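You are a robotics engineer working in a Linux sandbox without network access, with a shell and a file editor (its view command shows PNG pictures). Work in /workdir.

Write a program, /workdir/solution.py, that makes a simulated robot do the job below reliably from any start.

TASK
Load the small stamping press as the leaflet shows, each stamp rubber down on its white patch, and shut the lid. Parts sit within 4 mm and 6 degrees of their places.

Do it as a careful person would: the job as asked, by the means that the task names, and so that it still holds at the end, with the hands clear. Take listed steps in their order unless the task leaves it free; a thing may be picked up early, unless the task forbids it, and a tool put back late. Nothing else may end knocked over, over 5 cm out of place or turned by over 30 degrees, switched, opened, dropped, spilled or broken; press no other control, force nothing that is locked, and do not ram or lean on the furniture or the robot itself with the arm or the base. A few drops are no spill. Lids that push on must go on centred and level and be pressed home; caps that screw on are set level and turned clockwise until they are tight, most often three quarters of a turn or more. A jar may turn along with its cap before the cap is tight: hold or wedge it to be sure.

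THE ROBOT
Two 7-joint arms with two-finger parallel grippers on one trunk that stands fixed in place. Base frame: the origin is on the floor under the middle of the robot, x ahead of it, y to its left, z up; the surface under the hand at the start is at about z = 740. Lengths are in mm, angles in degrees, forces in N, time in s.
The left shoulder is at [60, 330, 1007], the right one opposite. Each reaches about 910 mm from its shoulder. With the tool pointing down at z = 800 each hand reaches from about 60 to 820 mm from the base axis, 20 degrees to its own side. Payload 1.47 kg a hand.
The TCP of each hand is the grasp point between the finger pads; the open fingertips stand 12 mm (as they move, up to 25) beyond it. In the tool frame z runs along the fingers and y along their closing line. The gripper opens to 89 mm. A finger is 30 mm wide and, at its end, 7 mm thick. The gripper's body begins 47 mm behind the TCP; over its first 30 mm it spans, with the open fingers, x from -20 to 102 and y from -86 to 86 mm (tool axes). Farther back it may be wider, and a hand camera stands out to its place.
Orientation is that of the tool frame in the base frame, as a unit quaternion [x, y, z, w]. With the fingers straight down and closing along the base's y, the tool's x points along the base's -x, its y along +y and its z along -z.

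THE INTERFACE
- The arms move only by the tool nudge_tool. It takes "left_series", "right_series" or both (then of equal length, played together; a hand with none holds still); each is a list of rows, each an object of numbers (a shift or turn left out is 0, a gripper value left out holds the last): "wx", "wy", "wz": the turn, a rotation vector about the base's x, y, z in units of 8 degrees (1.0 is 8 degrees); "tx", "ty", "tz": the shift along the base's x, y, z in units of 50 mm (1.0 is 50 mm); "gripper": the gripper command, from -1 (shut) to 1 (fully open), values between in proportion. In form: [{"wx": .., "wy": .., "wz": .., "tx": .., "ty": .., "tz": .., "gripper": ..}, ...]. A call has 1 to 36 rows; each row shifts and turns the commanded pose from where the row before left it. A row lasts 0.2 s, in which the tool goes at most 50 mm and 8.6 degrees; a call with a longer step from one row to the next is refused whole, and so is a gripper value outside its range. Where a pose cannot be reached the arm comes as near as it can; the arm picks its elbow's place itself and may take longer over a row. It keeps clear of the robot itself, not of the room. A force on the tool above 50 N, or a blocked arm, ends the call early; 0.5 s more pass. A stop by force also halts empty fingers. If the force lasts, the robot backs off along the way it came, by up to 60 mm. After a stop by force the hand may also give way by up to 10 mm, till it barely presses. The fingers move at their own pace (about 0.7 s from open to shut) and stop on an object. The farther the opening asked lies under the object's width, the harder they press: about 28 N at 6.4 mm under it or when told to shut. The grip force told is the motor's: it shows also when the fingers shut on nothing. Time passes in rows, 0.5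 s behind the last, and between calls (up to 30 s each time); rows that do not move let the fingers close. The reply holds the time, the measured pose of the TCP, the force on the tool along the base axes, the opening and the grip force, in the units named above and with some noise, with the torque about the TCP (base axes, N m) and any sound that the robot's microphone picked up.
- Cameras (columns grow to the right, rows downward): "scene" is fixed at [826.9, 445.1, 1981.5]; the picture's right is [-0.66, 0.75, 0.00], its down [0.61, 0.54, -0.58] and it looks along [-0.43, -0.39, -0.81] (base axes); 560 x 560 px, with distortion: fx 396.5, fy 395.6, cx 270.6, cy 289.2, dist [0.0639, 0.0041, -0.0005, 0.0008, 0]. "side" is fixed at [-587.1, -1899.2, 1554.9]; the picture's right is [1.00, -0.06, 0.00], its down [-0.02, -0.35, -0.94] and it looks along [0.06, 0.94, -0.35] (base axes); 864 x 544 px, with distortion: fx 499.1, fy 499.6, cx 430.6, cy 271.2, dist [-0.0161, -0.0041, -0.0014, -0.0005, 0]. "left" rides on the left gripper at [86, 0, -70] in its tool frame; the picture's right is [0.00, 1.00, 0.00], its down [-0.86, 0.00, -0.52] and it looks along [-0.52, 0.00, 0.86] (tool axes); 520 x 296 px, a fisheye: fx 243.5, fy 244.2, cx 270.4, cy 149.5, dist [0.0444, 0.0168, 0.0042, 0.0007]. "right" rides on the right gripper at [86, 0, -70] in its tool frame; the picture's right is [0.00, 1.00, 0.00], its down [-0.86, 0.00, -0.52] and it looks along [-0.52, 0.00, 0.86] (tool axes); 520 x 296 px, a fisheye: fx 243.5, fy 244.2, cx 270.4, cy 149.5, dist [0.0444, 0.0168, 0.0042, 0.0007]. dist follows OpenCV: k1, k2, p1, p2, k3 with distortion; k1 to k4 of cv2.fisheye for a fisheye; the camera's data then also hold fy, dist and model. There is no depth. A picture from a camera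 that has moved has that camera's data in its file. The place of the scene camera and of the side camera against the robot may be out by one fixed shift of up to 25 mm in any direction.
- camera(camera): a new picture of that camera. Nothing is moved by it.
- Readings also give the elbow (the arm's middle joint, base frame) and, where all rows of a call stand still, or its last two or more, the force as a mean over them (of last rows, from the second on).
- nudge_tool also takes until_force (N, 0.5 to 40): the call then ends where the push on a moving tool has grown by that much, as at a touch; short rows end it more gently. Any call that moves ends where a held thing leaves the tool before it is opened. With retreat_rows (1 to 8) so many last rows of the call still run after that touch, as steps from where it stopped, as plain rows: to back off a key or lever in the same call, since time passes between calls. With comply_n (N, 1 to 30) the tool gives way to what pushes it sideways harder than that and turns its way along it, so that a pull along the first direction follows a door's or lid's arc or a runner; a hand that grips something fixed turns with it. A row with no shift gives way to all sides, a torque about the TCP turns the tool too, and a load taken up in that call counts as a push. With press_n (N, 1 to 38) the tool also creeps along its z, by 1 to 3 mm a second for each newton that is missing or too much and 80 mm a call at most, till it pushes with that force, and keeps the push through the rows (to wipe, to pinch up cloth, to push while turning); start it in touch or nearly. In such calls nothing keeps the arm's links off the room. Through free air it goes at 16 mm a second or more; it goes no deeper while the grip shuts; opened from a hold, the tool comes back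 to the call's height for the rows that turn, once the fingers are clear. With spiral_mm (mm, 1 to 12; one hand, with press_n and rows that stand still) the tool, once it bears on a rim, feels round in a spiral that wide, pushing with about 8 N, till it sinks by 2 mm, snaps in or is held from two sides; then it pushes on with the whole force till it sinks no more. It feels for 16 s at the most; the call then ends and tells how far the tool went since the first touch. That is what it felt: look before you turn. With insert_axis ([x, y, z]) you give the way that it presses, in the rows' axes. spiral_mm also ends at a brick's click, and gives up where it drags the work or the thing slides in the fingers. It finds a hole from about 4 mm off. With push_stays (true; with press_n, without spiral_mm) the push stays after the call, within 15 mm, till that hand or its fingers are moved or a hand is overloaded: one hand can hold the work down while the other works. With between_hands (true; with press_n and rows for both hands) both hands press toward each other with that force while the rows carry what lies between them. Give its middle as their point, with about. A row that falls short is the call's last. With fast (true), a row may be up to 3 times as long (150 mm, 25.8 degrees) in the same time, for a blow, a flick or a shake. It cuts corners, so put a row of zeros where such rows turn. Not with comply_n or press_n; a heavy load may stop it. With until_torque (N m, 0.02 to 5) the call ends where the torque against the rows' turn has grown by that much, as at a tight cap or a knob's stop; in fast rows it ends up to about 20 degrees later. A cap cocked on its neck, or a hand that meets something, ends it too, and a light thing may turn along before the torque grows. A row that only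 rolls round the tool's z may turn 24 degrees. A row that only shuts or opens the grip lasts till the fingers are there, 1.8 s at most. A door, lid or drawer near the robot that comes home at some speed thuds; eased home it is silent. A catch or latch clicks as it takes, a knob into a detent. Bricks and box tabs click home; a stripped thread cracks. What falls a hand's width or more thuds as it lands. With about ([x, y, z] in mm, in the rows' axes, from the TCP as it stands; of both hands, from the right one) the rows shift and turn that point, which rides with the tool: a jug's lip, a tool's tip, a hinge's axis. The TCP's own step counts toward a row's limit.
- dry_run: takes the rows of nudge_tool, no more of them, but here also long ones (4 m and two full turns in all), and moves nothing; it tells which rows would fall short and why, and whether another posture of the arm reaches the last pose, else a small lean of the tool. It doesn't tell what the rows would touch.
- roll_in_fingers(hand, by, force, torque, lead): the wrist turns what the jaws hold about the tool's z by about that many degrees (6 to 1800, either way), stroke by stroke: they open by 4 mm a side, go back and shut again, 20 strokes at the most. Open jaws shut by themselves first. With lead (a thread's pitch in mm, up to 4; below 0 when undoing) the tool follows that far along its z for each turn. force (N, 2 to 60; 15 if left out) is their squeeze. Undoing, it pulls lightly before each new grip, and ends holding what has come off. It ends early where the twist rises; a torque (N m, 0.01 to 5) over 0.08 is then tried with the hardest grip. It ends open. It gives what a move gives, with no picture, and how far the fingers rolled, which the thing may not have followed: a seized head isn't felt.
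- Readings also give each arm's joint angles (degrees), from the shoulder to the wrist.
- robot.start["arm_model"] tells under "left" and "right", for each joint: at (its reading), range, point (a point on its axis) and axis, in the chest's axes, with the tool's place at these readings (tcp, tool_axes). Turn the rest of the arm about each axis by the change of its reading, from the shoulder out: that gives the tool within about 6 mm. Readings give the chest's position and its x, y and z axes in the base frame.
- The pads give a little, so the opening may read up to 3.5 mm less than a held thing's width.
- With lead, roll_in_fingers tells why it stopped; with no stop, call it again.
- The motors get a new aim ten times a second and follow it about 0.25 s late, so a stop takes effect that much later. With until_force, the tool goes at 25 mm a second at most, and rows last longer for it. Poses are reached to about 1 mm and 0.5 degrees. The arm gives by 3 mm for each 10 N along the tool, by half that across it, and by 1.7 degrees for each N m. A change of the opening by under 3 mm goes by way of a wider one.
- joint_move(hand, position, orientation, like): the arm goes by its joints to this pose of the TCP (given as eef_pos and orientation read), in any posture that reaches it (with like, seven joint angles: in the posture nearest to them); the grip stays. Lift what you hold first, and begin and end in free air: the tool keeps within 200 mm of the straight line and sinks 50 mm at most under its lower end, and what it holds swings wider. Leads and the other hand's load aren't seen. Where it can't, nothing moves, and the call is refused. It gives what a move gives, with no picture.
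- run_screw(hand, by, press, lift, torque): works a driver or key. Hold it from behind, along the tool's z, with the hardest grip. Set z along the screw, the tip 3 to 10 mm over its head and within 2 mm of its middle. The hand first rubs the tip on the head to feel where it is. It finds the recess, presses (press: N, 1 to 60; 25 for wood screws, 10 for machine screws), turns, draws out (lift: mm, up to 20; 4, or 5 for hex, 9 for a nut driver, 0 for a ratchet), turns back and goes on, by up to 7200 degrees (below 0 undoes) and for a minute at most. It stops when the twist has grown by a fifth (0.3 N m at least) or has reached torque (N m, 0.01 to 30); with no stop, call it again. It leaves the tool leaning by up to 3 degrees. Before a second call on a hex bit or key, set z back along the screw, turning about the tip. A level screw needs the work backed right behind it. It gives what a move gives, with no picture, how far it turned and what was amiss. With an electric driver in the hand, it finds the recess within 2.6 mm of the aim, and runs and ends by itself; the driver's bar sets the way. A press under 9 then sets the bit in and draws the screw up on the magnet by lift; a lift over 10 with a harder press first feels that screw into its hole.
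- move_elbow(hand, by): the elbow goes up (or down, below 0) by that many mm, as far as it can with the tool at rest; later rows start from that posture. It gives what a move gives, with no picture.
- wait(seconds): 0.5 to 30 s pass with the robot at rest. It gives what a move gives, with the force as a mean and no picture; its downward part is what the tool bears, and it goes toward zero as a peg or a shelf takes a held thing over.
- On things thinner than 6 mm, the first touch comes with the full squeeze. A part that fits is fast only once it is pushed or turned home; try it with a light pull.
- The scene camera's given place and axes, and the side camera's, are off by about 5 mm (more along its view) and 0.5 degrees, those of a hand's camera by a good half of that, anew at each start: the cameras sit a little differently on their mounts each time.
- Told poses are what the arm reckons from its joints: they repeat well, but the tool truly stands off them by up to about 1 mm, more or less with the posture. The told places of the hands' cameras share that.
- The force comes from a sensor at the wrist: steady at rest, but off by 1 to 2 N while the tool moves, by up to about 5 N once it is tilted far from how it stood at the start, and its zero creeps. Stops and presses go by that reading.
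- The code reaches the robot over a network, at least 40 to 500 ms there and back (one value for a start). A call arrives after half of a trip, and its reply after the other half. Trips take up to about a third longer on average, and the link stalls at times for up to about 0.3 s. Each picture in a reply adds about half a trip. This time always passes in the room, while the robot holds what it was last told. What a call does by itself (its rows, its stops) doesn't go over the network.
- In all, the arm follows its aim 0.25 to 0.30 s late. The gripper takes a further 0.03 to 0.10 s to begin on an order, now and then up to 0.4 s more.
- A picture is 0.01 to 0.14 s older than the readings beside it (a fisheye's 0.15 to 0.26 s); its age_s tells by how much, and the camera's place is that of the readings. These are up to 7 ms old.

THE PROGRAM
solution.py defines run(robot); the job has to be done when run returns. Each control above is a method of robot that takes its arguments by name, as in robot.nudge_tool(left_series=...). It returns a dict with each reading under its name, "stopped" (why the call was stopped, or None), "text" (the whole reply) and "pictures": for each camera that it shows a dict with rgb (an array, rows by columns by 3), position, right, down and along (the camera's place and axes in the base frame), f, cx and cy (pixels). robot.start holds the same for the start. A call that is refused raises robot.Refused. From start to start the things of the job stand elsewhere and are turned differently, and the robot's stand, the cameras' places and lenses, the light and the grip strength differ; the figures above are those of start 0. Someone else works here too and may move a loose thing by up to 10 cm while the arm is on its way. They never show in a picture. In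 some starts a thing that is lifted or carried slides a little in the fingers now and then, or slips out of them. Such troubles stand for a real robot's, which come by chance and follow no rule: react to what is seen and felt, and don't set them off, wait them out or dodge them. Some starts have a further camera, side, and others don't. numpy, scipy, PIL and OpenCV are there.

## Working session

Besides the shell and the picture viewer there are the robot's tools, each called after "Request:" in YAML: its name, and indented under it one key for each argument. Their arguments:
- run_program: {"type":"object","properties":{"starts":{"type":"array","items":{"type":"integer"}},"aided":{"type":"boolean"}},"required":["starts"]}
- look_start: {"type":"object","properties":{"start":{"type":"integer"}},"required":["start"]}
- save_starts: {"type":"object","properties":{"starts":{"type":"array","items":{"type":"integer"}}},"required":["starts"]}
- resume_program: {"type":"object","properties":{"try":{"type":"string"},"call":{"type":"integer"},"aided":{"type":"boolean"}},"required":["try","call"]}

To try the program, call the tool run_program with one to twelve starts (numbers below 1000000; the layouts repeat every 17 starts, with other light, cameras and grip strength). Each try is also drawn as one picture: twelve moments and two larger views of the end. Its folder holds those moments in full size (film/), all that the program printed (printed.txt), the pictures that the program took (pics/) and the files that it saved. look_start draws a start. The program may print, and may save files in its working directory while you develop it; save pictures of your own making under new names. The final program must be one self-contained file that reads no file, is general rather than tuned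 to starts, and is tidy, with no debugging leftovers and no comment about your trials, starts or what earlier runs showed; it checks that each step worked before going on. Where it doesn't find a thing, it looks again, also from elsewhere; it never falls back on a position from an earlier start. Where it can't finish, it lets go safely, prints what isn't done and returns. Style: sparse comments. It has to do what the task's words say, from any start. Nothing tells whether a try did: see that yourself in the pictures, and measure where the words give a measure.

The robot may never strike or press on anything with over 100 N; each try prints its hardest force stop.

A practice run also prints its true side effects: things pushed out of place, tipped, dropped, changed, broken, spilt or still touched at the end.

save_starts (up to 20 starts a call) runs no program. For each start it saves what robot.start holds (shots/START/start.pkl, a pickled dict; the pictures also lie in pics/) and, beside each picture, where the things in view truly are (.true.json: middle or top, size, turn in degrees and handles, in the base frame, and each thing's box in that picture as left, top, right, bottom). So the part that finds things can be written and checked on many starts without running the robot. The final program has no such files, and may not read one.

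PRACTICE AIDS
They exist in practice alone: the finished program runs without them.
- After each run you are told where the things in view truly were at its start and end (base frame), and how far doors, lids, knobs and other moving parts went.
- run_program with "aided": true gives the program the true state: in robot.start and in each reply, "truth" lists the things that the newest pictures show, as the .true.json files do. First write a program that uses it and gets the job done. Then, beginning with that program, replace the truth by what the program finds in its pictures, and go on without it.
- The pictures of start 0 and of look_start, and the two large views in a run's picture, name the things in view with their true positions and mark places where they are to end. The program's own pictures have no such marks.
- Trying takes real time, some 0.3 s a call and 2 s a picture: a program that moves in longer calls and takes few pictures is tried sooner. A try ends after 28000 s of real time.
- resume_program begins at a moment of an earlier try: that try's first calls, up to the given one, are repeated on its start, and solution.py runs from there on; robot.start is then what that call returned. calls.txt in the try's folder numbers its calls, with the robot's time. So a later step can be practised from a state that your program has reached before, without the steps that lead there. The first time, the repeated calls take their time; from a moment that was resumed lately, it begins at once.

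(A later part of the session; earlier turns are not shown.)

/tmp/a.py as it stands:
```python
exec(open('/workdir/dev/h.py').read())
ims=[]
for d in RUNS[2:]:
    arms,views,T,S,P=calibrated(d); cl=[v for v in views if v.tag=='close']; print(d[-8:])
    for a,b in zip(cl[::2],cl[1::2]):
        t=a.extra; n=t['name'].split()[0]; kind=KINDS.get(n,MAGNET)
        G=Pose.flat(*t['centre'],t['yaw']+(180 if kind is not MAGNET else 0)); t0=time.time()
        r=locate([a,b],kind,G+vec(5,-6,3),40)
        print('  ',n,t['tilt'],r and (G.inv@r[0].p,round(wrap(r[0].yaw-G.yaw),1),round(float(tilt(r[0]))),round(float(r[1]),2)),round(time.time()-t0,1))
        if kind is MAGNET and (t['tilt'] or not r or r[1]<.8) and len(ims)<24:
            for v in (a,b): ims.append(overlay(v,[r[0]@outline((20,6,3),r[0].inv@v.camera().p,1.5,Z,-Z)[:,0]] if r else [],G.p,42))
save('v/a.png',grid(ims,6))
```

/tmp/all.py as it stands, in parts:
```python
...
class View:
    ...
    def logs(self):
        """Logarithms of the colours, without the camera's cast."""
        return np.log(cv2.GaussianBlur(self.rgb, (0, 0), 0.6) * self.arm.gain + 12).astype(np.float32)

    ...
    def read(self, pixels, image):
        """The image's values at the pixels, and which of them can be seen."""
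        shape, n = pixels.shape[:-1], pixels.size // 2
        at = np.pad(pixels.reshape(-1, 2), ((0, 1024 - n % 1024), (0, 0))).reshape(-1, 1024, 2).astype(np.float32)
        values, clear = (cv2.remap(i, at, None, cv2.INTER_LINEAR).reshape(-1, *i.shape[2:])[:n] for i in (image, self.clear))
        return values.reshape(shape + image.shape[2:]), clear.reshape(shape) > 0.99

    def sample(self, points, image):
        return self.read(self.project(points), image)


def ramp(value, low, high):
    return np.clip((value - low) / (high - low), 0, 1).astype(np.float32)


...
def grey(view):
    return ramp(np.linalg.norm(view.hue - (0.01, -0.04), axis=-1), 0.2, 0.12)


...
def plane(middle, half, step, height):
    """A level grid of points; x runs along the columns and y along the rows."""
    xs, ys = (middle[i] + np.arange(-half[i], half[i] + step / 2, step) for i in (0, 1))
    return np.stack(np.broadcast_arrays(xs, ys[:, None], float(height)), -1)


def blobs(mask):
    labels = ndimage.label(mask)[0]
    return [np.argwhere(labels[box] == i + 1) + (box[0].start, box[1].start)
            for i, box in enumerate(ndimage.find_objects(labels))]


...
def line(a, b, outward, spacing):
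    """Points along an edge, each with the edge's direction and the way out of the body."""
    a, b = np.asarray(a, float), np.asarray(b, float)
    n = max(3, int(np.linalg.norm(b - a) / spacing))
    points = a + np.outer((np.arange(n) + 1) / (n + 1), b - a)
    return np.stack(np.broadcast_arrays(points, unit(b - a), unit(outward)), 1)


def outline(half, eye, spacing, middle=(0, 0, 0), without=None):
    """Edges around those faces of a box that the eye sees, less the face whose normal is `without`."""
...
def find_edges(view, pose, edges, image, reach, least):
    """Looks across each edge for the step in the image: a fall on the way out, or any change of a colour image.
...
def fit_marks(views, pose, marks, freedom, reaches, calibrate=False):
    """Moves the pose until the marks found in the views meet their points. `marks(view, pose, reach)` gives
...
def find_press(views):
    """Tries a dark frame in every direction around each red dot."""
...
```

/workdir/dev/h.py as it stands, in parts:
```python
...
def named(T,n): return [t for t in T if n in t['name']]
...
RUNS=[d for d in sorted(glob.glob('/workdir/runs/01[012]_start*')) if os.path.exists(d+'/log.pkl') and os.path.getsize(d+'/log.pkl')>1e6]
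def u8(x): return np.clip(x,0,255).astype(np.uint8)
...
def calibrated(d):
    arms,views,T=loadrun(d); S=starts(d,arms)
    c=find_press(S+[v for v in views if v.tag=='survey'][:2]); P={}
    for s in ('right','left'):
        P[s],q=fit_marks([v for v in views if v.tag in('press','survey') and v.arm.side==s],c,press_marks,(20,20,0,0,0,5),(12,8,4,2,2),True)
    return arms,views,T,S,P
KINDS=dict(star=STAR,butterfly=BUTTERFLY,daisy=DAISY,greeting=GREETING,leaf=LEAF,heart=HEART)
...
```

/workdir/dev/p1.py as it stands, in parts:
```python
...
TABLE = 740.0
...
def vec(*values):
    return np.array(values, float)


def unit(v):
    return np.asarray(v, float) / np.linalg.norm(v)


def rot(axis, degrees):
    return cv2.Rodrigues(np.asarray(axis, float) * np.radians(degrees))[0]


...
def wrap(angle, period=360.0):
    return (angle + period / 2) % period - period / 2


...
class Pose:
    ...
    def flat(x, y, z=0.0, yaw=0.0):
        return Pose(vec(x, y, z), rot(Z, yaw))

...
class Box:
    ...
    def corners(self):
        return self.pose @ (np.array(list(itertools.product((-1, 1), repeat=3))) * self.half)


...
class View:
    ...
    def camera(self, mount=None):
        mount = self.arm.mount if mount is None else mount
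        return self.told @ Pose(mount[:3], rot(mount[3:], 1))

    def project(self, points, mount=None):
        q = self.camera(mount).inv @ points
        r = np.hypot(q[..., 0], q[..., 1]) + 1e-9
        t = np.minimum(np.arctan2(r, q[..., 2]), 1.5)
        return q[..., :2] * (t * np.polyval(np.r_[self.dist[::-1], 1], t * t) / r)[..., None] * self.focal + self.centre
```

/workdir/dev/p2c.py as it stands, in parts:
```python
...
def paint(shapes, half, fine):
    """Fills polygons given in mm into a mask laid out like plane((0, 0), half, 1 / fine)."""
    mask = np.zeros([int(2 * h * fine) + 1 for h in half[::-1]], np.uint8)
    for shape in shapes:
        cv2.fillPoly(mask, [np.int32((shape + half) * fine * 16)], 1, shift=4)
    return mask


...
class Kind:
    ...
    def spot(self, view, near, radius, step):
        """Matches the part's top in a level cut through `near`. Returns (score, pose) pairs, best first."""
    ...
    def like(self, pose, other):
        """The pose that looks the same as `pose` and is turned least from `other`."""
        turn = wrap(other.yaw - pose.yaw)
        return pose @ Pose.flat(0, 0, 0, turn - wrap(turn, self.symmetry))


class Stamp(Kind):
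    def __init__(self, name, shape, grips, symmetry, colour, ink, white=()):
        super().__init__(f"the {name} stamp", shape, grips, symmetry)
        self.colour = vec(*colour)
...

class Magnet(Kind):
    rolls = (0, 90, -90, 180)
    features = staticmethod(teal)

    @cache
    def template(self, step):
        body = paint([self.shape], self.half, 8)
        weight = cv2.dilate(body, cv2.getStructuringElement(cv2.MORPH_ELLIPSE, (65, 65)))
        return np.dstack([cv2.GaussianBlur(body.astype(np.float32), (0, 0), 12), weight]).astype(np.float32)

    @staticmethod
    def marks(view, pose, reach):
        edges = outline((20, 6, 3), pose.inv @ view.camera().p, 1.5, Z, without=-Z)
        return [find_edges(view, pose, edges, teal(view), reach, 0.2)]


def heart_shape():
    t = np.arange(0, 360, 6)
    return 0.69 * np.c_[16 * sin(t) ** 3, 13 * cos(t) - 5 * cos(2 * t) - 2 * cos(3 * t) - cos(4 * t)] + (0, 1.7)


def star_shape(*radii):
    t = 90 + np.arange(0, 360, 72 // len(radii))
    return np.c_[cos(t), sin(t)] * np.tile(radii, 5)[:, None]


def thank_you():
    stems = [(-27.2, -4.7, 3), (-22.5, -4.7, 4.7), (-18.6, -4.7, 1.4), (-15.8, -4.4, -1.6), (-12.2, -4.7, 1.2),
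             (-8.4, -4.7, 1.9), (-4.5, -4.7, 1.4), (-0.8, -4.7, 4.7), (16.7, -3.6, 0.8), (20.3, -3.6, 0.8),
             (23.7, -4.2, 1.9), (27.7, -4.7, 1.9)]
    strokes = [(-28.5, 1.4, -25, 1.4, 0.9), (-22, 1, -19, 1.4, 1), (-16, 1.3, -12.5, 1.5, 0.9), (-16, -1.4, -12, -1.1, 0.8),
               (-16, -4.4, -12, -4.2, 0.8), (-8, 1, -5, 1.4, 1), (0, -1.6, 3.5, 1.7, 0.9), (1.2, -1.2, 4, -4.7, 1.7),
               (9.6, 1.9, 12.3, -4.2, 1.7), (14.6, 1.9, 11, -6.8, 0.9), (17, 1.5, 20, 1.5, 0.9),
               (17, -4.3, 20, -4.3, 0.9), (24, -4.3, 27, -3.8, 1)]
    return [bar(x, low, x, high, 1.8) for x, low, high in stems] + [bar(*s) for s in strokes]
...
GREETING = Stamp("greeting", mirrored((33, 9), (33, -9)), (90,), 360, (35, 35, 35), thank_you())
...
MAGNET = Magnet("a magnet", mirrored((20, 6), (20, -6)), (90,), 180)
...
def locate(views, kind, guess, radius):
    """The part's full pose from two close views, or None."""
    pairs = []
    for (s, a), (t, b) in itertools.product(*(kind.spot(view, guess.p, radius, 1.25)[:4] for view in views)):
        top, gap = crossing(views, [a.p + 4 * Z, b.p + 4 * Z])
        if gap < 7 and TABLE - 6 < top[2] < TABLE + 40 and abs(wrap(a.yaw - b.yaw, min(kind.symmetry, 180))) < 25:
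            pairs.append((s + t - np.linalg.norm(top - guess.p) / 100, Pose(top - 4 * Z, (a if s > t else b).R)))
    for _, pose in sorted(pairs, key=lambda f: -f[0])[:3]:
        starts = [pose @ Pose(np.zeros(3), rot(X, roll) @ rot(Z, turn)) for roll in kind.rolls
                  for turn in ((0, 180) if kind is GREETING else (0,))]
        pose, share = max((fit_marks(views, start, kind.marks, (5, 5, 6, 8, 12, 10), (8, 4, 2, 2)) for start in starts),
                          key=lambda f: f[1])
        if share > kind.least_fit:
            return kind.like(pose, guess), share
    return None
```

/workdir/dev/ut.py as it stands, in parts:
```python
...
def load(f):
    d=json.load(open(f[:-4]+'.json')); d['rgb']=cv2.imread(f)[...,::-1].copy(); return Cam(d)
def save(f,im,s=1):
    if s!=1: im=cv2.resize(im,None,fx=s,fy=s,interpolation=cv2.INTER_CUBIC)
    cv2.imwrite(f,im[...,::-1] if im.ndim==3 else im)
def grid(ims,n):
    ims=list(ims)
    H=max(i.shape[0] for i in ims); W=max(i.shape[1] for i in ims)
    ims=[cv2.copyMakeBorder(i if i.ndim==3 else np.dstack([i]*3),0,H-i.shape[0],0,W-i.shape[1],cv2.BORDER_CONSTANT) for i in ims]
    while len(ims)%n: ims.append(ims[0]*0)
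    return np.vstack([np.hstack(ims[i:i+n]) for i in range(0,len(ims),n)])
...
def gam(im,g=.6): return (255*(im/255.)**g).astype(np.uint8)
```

View /workdir/v/a.png

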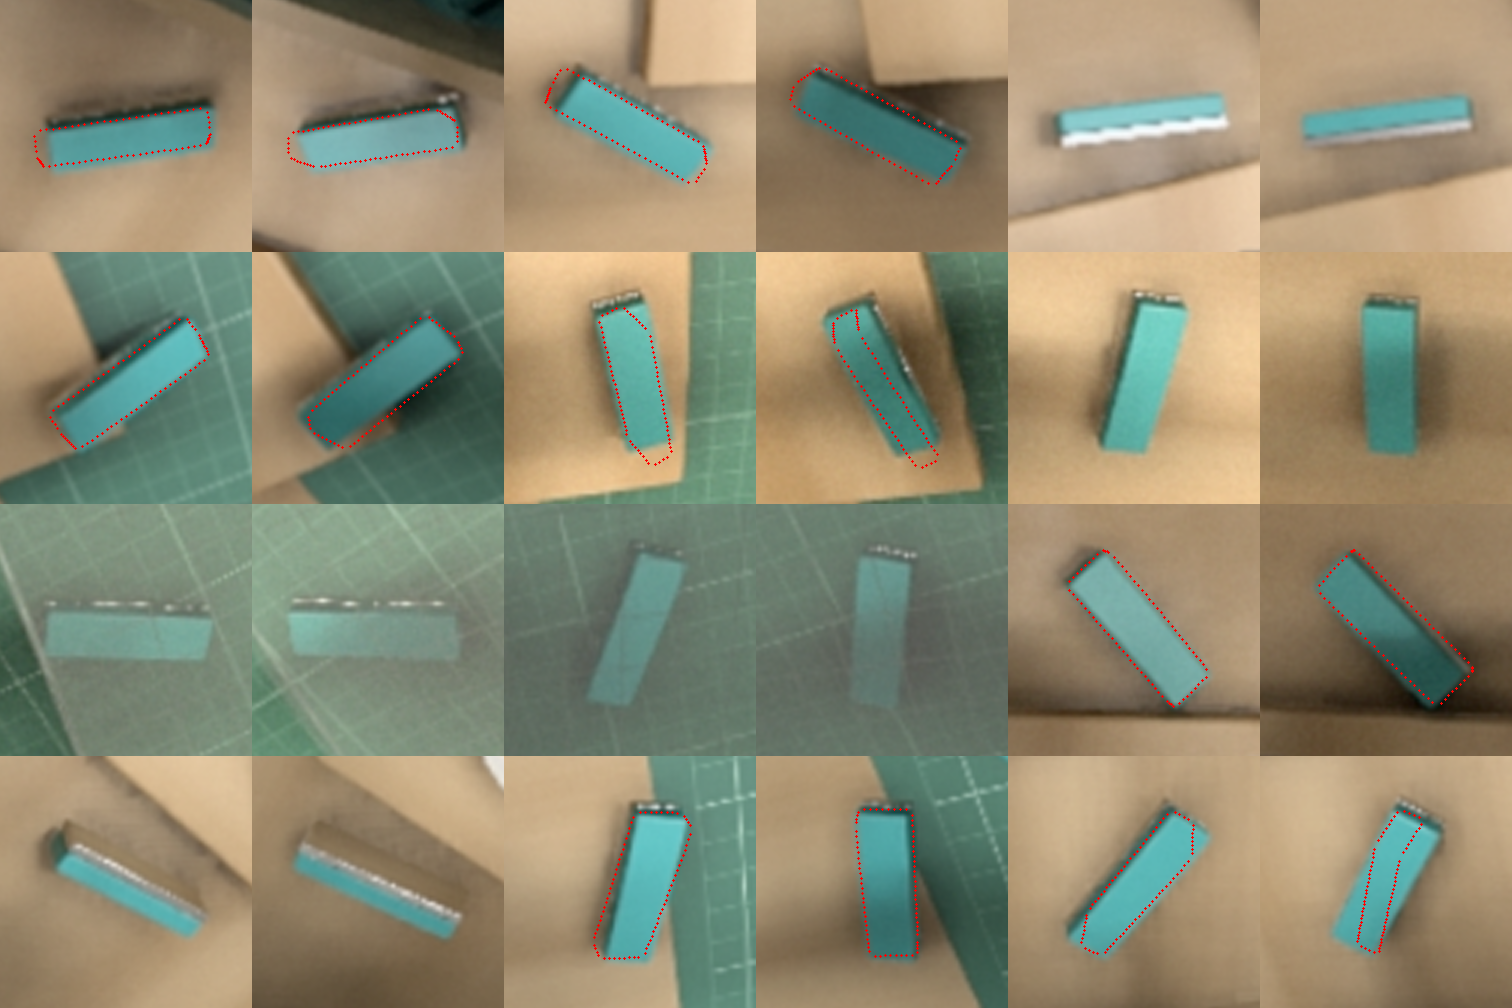

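```bash
cd /workdir; python3 - <<'EOF'
s=open('dev/p2c.py').read()
a=s.index("class Magnet(Kind)"); b=s.index("def heart_shape")
s=s[:a]+'''class Magnet(Kind):
    least_match, rolls = 0.5, (0, 90, -90)

    @staticmethod
    def features(view):
        red, _, blue = np.moveaxis(view.rgb * view.arm.gain, 2, 0)
        return (np.maximum(blue - red, 0) / 60).astype(np.float32)

    @cache
    def template(self, step):
        body = paint([self.shape * (1, 0.75)], self.half, 8)
        weight = cv2.dilate(body, cv2.getStructuringElement(cv2.MORPH_ELLIPSE, (81, 81)))
        return np.dstack([cv2.GaussianBlur(body.astype(np.float32), (0, 0), 12), weight]).astype(np.float32)

    def marks(self, view, pose, reach):
        """Only the teal face that points up shows clearly."""
        side = np.sign(pose.R[2, 1])
        edges = (outline((20, 6, 4), Z * 100, 1.5) if abs(pose.R[2, 1]) < 0.7
                 else outline((20, 6, 2.75), Y * side * 100, 1.5, Z * 1.25))
        return [find_edges(view, pose, edges, self.features(view), reach, 0.1)]

    @staticmethod
    def doubt(views, pose):
        """How far the upright faces of a magnet on its side differ from teal top and bare metal underside."""
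        total = 0.0
        for view in views:
            sight = unit(view.camera().p - pose.p) @ pose.R[:, 2]
            if abs(pose.R[2, 1]) > 0.7 and abs(sight) > 0.15:
                hue, _ = view.sample(pose @ plane((0, 0), (16, 2), 2, 4 * np.sign(sight)), view.hue)
                total += np.sign(sight) * (ramp(hue[..., 0], -0.3, 0.0).mean() - 0.5) * 0.2
        return total


'''+s[b:]
s=s.replace('''        return pose @ Pose.flat(0, 0, 0, turn - wrap(turn, self.symmetry))
''','''        return pose @ Pose.flat(0, 0, 0, turn - wrap(turn, self.symmetry))

    @staticmethod
    def doubt(views, pose):
        return 0.0
''')
a=s.index("    for _, pose in sorted(pairs")
s=s[:a]+'''    for _, pose in sorted(pairs, key=lambda f: -f[0])[:3]:
        starts = [pose @ Pose(np.zeros(3), rot(Z, turn)) for turn in ((0, 180) if kind is GREETING else (0,))]
        starts += [pose @ Pose(vec(0, np.sign(roll) * 1.25, -2), rot(X, roll)) for roll in kind.rolls if roll]
        fits = [fit_marks(views, start, kind.marks, (5, 5, 6, 3 if kind is MAGNET else 10, 12, 10), (8, 4, 2, 2))
                for start in starts]
        pose, share = max(fits, key=lambda f: f[1] - kind.doubt(views, f[0]))
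        if share > kind.least_fit:
            return kind.like(pose, guess), share
    return None
'''
open('dev/p2c.py','w').write(s)
EOF
sed -i 's/\[r\[0\]@outline.*if r else \[\]/[r[0]@MAGNET.marks(v,r[0],9)[0][0]] if r else []/' /tmp/a.py; sed -i "s/^        print('  ',n,t/        if kind is MAGNET: print('  ',n,t/" /tmp/a.py; cp /tmp/a.py dev/t_close.py; python3 /tmp/a.py
```

```text
_start22
   teal 0 (array([ 0.17,  0.98, -1.29]), 0.5, 5, 0.94) 0.3
   teal 0 (array([-0.04,  1.25, -1.49]), -0.3, 1, 0.94) 0.3
   teal 90 (array([ 0.73, -0.56, -1.84]), 0.2, 109, 0.99) 0.3
   teal 19 (array([-0.03,  0.17, -1.28]), 1.3, 17, 0.96) 0.3
_start24
   teal 0 (array([-0.28,  0.18, -2.27]), 0.2, 2, 0.96) 0.3
   teal 0 (array([ 1.12, -0.88, -1.59]), 0.5, 5, 0.95) 0.2
   teal 0 (array([-0.14, -1.24, -0.46]), -0.8, 3, 0.99) 0.2
   teal 0 (array([ 0.49, -1.39,  0.05]), -0.5, 1, 0.96) 0.3
_start27
   teal 0 (array([1.51, 0.8 , 0.07]), 0.0, 3, 0.99) 0.2
   teal 0 (array([ 0.05,  0.93, -1.57]), 0.3, 1, 1.0) 0.2
   teal 0 (array([ 0.5 , -1.75, 18.93]), 74.1, 6, 0.64) 0.4
   teal 0 (array([-0.35, -1.44, -0.75]), 0.9, 2, 0.99) 0.3
_start30
   teal 90 (array([ 0.02,  2.59, -0.48]), -0.2, 105, 0.97) 0.2
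   teal 0 (array([ 0.69, -2.21, -0.49]), -0.5, 2, 0.99) 0.2
   teal 0 (array([ 1.51, -0.07, -0.69]), 0.2, 5, 1.0) 0.2
   teal 0 (array([-0.62, -0.79, -1.56]), 0.7, 2, 0.96) 0.3
_start32
   teal 0 (array([ 0.12, -1.23, -1.53]), -0.1, 4, 1.0) 0.3
   teal 0 (array([ 0.16, -0.9 , -1.36]), 0.4, 5, 0.85) 0.2
   teal 13 (array([ 1.37, -0.2 , -1.03]), -1.8, 9, 0.93) 0.2
   teal 90 (array([ 1.09,  0.58, -1.53]), 0.3, 105, 0.98) 0.2
```

View /workdir/v/a.png

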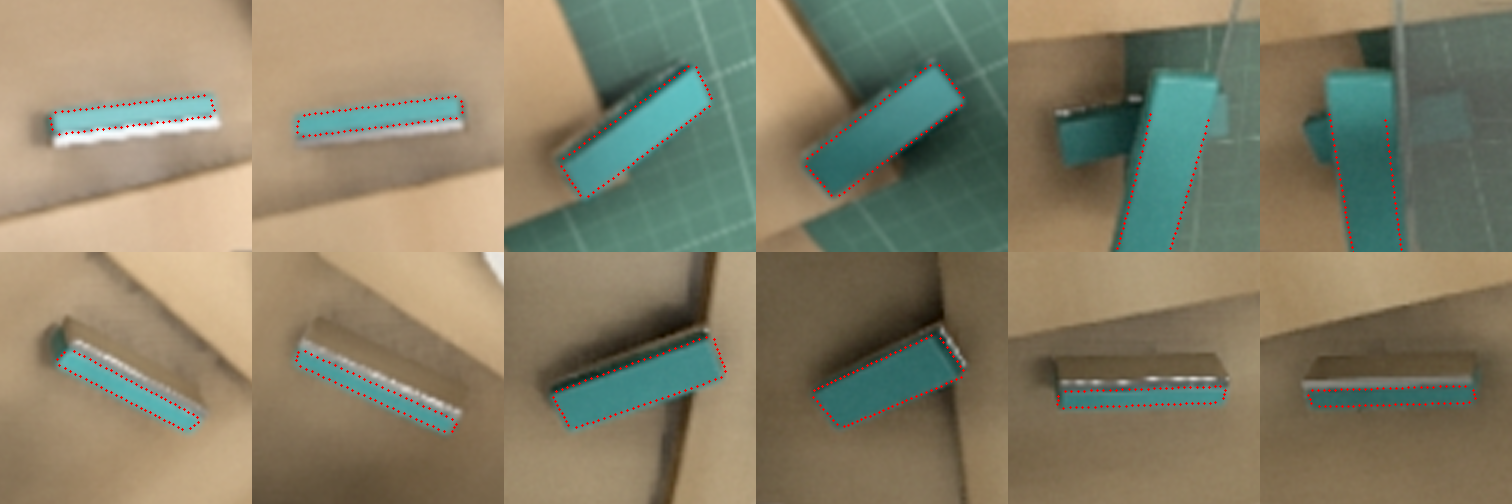

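```bash
cd /workdir; python3 - <<'EOF'
s=open('dev/p2c.py').read()
s=s.replace("outline((20, 6, 4), Z * 100, 1.5)","outline((19.7, 5.75, 4), Z * 100, 1.5)").replace("outline((20, 6, 2.75), Y * side * 100, 1.5, Z * 1.25)","outline((19.7, 6, 2.3), Y * side * 100, 1.5, Z * 1.5)").replace("np.sign(roll) * 1.25, -2","np.sign(roll) * 1.5, -2")
s=s.replace("3 if kind is MAGNET else 10","1 if kind is MAGNET else 10")
open('dev/p2c.py','w').write(s)
EOF
cat > /tmp/a.py <<'EOF'
exec(open('/workdir/dev/h.py').read())
ims=[]
for d in RUNS:
    arms,views,T,S,P=calibrated(d); sv=[v for v in views if v.tag=='survey'][2:]; print(d[-8:]); t0=time.time()
    for n,kind in list(KINDS.items())+[('teal magnet',MAGNET)]:
        tr=[vec(*t['centre']) for t in named(T,n)]; out=[]
        for v in sv:
            f=kind.spot(v,vec(570,270,752 if kind is not MAGNET else 745),320,1.75)
            hit=[max([s for s,p in f if np.linalg.norm((p.p-c)[:2])<12],default=0) for c in tr]
            false=[(round(s,2),p.p[:2].round().astype(int).tolist()) for s,p in f if min(np.linalg.norm((p.p-c)[:2]) for c in tr)>=12]
            out.append((np.round(hit,2).tolist(),[s for s,_ in false[:1]] if kind is not MAGNET else false[:3]))
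        print('   ',n,out)
    print(round(time.time()-t0,1))
EOF
python3 /tmp/a.py
```

```text
_start11
    star [([0.91], [0.71]), ([0.86], [0.67])]
    butterfly [([0.91], []), ([0.89], [])]
    daisy [([0.86], []), ([0.88], [])]
    greeting [([0.81], []), ([0.84], [])]
    leaf [([0.79, 0.0], []), ([0.75, 0.0], [])]
    heart [([0.92], [0.62]), ([0.89], [0.6])]
    teal magnet [([0.95, 0.62, 0.96, 0.95], [(0.61, [591, 554]), (0.51, [689, 487]), (0.5, [700, 251])]), ([0.92, 0.88, 0.85, 0.94], [(0.58, [689, 480]), (0.56, [686, 470]), (0.55, [552, 471])])]
16.8
0_start2
    star [([0.81], [0.7]), ([0.8], [0.66])]
    butterfly [([0.93], []), ([0.91], [])]
    daisy [([0.88], []), ([0.88], [])]
    greeting [([0], []), ([0], [])]
    leaf [([0.76, 0.0], []), ([0.89, 0.0], [])]
    heart [([0.94], []), ([0.9], [0.55])]
    teal magnet [([0.94, 0.0, 0.0, 0.0], [(0.81, [622, 251]), (0.57, [470, 70]), (0.52, [691, 543])]), ([0.96, 0.94, 0.94, 0.9], [(0.85, [624, 238]), (0.51, [703, 298])])]
15.8
_start22
    star [([0.9], [0.7]), ([0], [0.7])]
    butterfly [([0.92], []), ([0], [])]
    daisy [([0.86], []), ([0.83], [])]
    greeting [([0.78], []), ([0.79], [])]
    leaf [([0.86, 0.0], []), ([0.77, 0.0], [])]
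    heart [([0.91], [0.61]), ([0.87], [])]
    teal magnet [([0.95, 0.93, 0.75, 0.87], [(0.59, [650, 501]), (0.56, [602, 550]), (0.53, [686, 541])]), ([0.95, 0.94, 0.0, 0.69], [(0.62, [703, 424]), (0.61, [666, 484]), (0.59, [677, 450])])]
16.6
_start24
    star [([0.9], [0.69]), ([0.89], [0.67])]
    butterfly [([0.9], []), ([0.9], [])]
    daisy [([0.85], []), ([0.93], [])]
    greeting [([0.86], []), ([0.84], [])]
    leaf [([0.7, 0.0], []), ([0.84, 0.0], [])]
    heart [([0.9], [0.65]), ([0.9], [0.63])]
    teal magnet [([0.95, 0.0, 0.93, 0.91], [(0.51, [703, 352])]), ([0.92, 0.94, 0.91, 0.91], [(0.55, [524, 18]), (0.52, [703, 347])])]
16.8
_start27
    star [([0.91], [0.7]), ([0.88], [0.68])]
    butterfly [([0.92], []), ([0.93], [])]
    daisy [([0.85], []), ([0.92], [])]
    greeting [([0.88], []), ([0.86], [])]
    leaf [([0.68, 0.0], []), ([0.86, 0.0], [])]
    heart [([0.9], [0.63]), ([0.92], [0.61])]
    teal magnet [([0.91, 0.0, 0.75, 0.95], [(0.53, [574, 219]), (0.52, [560, 74]), (0.52, [703, 350])]), ([0.88, 0.96, 0.76, 0.95], [(0.53, [572, 221]), (0.51, [703, 345])])]
16.8
_start30
    star [([0.88], [0.7]), ([0.89], [0.67])]
    butterfly [([0.93], []), ([0.92], [])]
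    daisy [([0.84], []), ([0.88], [])]
    greeting [([0.87], []), ([0.84], [])]
    leaf [([0.74, 0.0], []), ([0.82, 0.0], [])]
    heart [([0.92], [0.62]), ([0.91], [0.61])]
    teal magnet [([0.65, 0.95, 0.95, 0.94], [(0.79, [428, 207]), (0.52, [701, 300]), (0.5, [691, 540])]), ([0.83, 0.88, 0.94, 0.95], [(0.77, [430, 195]), (0.53, [703, 294])])]
14.4
_start32
    star [([0.92], [0.7]), ([0.85], [0.67])]
    butterfly [([0.93], []), ([0.91], [])]
    daisy [([0.92], []), ([0.87], [])]
    greeting [([0], []), ([0], [])]
    leaf [([0.85, 0.0], []), ([0.79, 0.0], [])]
    heart [([0.95], [0.6]), ([0.92], [0.61])]
    teal magnet [([0.93, 0.96, 0.92, 0.77], [(0.76, [607, 125]), (0.56, [544, 552]), (0.52, [593, 501])]), ([0.94, 0.95, 0.94, 0.7], [(0.85, [605, 112]), (0.63, [647, 424]), (0.55, [252, 132])])]
15.6
```

```bash
cd /workdir; cat > dev/p2d.py <<'EOF'


# ---------------------------------------------------------------- finding what is in the way

def fused(views, points, feature):
    """A feature's mean over the views that show each point; NaN where none does."""
    values, seen = np.array([view.sample(points, feature(view)) for view in views]).swapaxes(0, 1)
    return (values * seen).sum(0) / np.where(seen.any(0), seen.sum(0), np.nan)


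def find_wall(views):
    """The wall stands at the table's left edge."""
    points = plane((380, 700), (140, 300), 5, TABLE)
    wood = np.nan_to_num(fused(views, points, wooden) - 0.4).mean(1)
    return Box(Pose.flat(500, points[np.cumsum(wood).argmax(), 0, 1] + 495, 1000), (2000, 500, 2000))


def find_leaflet(views):
    """The near sheet of the leaflet's tent leans away from a straight foot."""
    def white(view):
        return grey(view) * ramp(view.logs.mean(2) - np.percentile(view.logs, 70), -0.45, -0.2)

    def marks(view, pose, reach):
        edges = np.r_[line((0, -210, 0), (0, 210, 0), -X, 10),
                      *(line((0, s * 210, 0), (70, s * 210, 137), s * Y, 10) for s in (-1, 1))]
        return [find_edges(view, pose, edges, white(view), reach, 0.3)]

    points, kernel = plane((780, 0), (180, 500), 5, TABLE), np.zeros((101, 13), np.float32)
    kernel[8:-8, 6:], kernel[8:-8, :6], kernel[:5, 6:9], kernel[-5:, 6:9] = 1, -1, -2, -2
    score = cv2.filter2D(np.nan_to_num(fused(views, points, white) - 0.5).astype(np.float32), -1, kernel / np.abs(kernel).sum())
    if score.max() < 0.15:
        return None
    foot = fit_marks(views, Pose(points.reshape(-1, 3)[score.argmax()], np.eye(3)), marks, (15, 15, 0, 0, 0, 3), (14, 8, 4))[0]
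    return Box(foot @ Pose(np.zeros(3), rot(Y, 27)) @ Pose.flat(60, 0, 148), (60, 212, 152))


def find_bin(views):
    """The tray of napkins that share the magnets' colour."""
    points = plane((600, 400), (350, 350), 4, 785)
    mask = cv2.morphologyEx(np.uint8(fused(views, points, teal) > 0.4), cv2.MORPH_OPEN, np.ones((3, 3)))
    patch = max(blobs(cv2.morphologyEx(mask, cv2.MORPH_CLOSE, np.ones((5, 5)))), key=len, default=[])
    if len(patch) < 250:
        return None
    middle, size, turn = cv2.minAreaRect(points[tuple(patch.T)][:, :2].astype(np.float32))
    return Box(Pose.flat(*middle, 770, turn), (size[0] / 2 + 15, size[1] / 2 + 15, 28))
EOF
cat > /tmp/a.py <<'EOF'
exec(open('/workdir/dev/h.py').read())
ims=[]
for d in RUNS:
    arms,views,T,S,P=calibrated(d); sv=[v for v in views if v.tag=='survey']
    w=find_wall(S[:1]); l0=find_leaflet(S); l=find_leaflet(S+sv); b=find_bin(sv[2:]+S[:1])
    f=lambda l:l and ((l.pose@Pose.flat(-60,0,-148)).p[:2],round(l.pose.yaw,1))
    print(d[-8:],w.pose.p[1]-500,f(l0),f(l),b and (b.pose.p,np.round(b.half),round(b.pose.yaw)),[t['centre'] for t in named(T,'napkin')][:0],[(t['name'],t['centre'],t['size']) for t in T if 'tray' in t['name'] or 'bin' in t['name'] or 'box' in t['name']])
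    for v in sv[2:3]+S[:1]:
        im=gam(u8(v.rgb),.8).copy()
        for B in (l,b):
            c=B.corners()
            for i in range(8):
                for k in (1,2,4):
                    if not i&k:
                        for q in v.project(np.linspace(c[i],c[i|k],40)): cv2.circle(im,tuple(int(x) for x in q),0,(255,0,0),-1)
        ims.append(im)
save('v/a.png',grid(ims[:9],3))
for s in range(17):
    st=pickle.load(open(f'shots/{s}/start.pkl','rb')); arms={s:types.SimpleNamespace(side=s,mount=np.zeros(6),gain=np.ones(3)) for s in ('left','right')}
    S=starts(f'shots/{s}',arms); l=find_leaflet(S); p=find_press(S)
    print(s,find_wall(S[:1]).pose.p[1]-500,f(l),p and (p.p[:2].round(),round(p.yaw)))
EOF
python3 /tmp/a.py
```

```text
_start11 625.0 (array([762.56, -11.64]), -1.9) (array([759.78, -10.7 ]), -1.1) (array([598., 508., 770.]), array([69., 87., 28.]), 90) [] []
0_start2 675.0 (array([758.73,  43.18]), 0.2) (array([756.31,  46.51]), -0.1) (array([596., 562., 770.]), array([71., 89., 28.]), 90) [] []
_start22 575.0 (array([814.13, -85.04]), -1.1) (array([812.13, -84.13]), -0.4) (array([662., 456., 770.]), array([69., 95., 28.]), 90) [] []
_start24 725.0 (array([772.3,  74.1]), 0.1) (array([767.97,  76.86]), 0.6) (array([600., 610., 770.]), array([71., 93., 28.]), 90) [] []
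_start27 720.0 (array([764.36,  53.87]), 0.6) (array([763.44,  53.9 ]), 0.8) (array([608., 606., 770.]), array([ 71., 101.,  28.]), 90) [] []
_start30 670.0 (array([759.49,  -1.87]), 0.5) (array([757.53,  -1.12]), 0.8) (array([596., 558., 770.]), array([71., 89., 28.]), 90) [] []
_start32 570.0 (array([769.11, -77.36]), -2.9) (array([766.81, -76.76]), -2.7) (array([610., 454., 770.]), array([71., 99., 28.]), 90) [] []
0 665.0 (array([763.13,   4.2 ]), -1.3) (array([488.,  11.]), 122)
1 680.0 (array([815.22,  14.15]), -0.5) (array([654.,  13.]), 148)
2 675.0 (array([757.6 ,  43.36]), -0.2) (array([618., -45.]), 88)
3 675.0 (array([764.91,  10.06]), 2.4) (array([498., -27.]), 128)
4 570.0 (array([814.87, -90.84]), -0.8) (array([574., -98.]), 160)
5 570.0 (array([812.66, -84.57]), -0.9) (array([677., -70.]), -90)
6 720.0 (array([807.08,  34.93]), 1.5) (array([547.,  -3.]), 92)
7 725.0 (array([764.82,  81.07]), 1.3) (array([606., -31.]), 168)
8 675.0 (array([760.29,  16.39]), 1.2) (array([521., -30.]), 114)
9 720.0 (array([815.71,  95.28]), -2.3) (array([550.,  64.]), -74)
10 720.0 (array([761.65,  54.97]), -0.0) (array([406.,   1.]), 78)
11 620.0 (array([761.96, -11.76]), -1.3) (array([ 589., -174.]), 164)
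12 665.0 (array([ 825.79, -162.27]), 2.9) (array([609., -24.]), 148)
13 670.0 (array([757.46,  -3.12]), -0.1) (array([588., -43.]), 122)
14 670.0 (array([766.94,  47.98]), -2.5) (array([519., -59.]), 106)
15 570.0 (array([766.9 , -75.19]), -3.4) (array([ 557., -159.]), 82)
16 630.0 (array([757.74, -63.44]), -2.8) (array([441., -64.]), 74)
```

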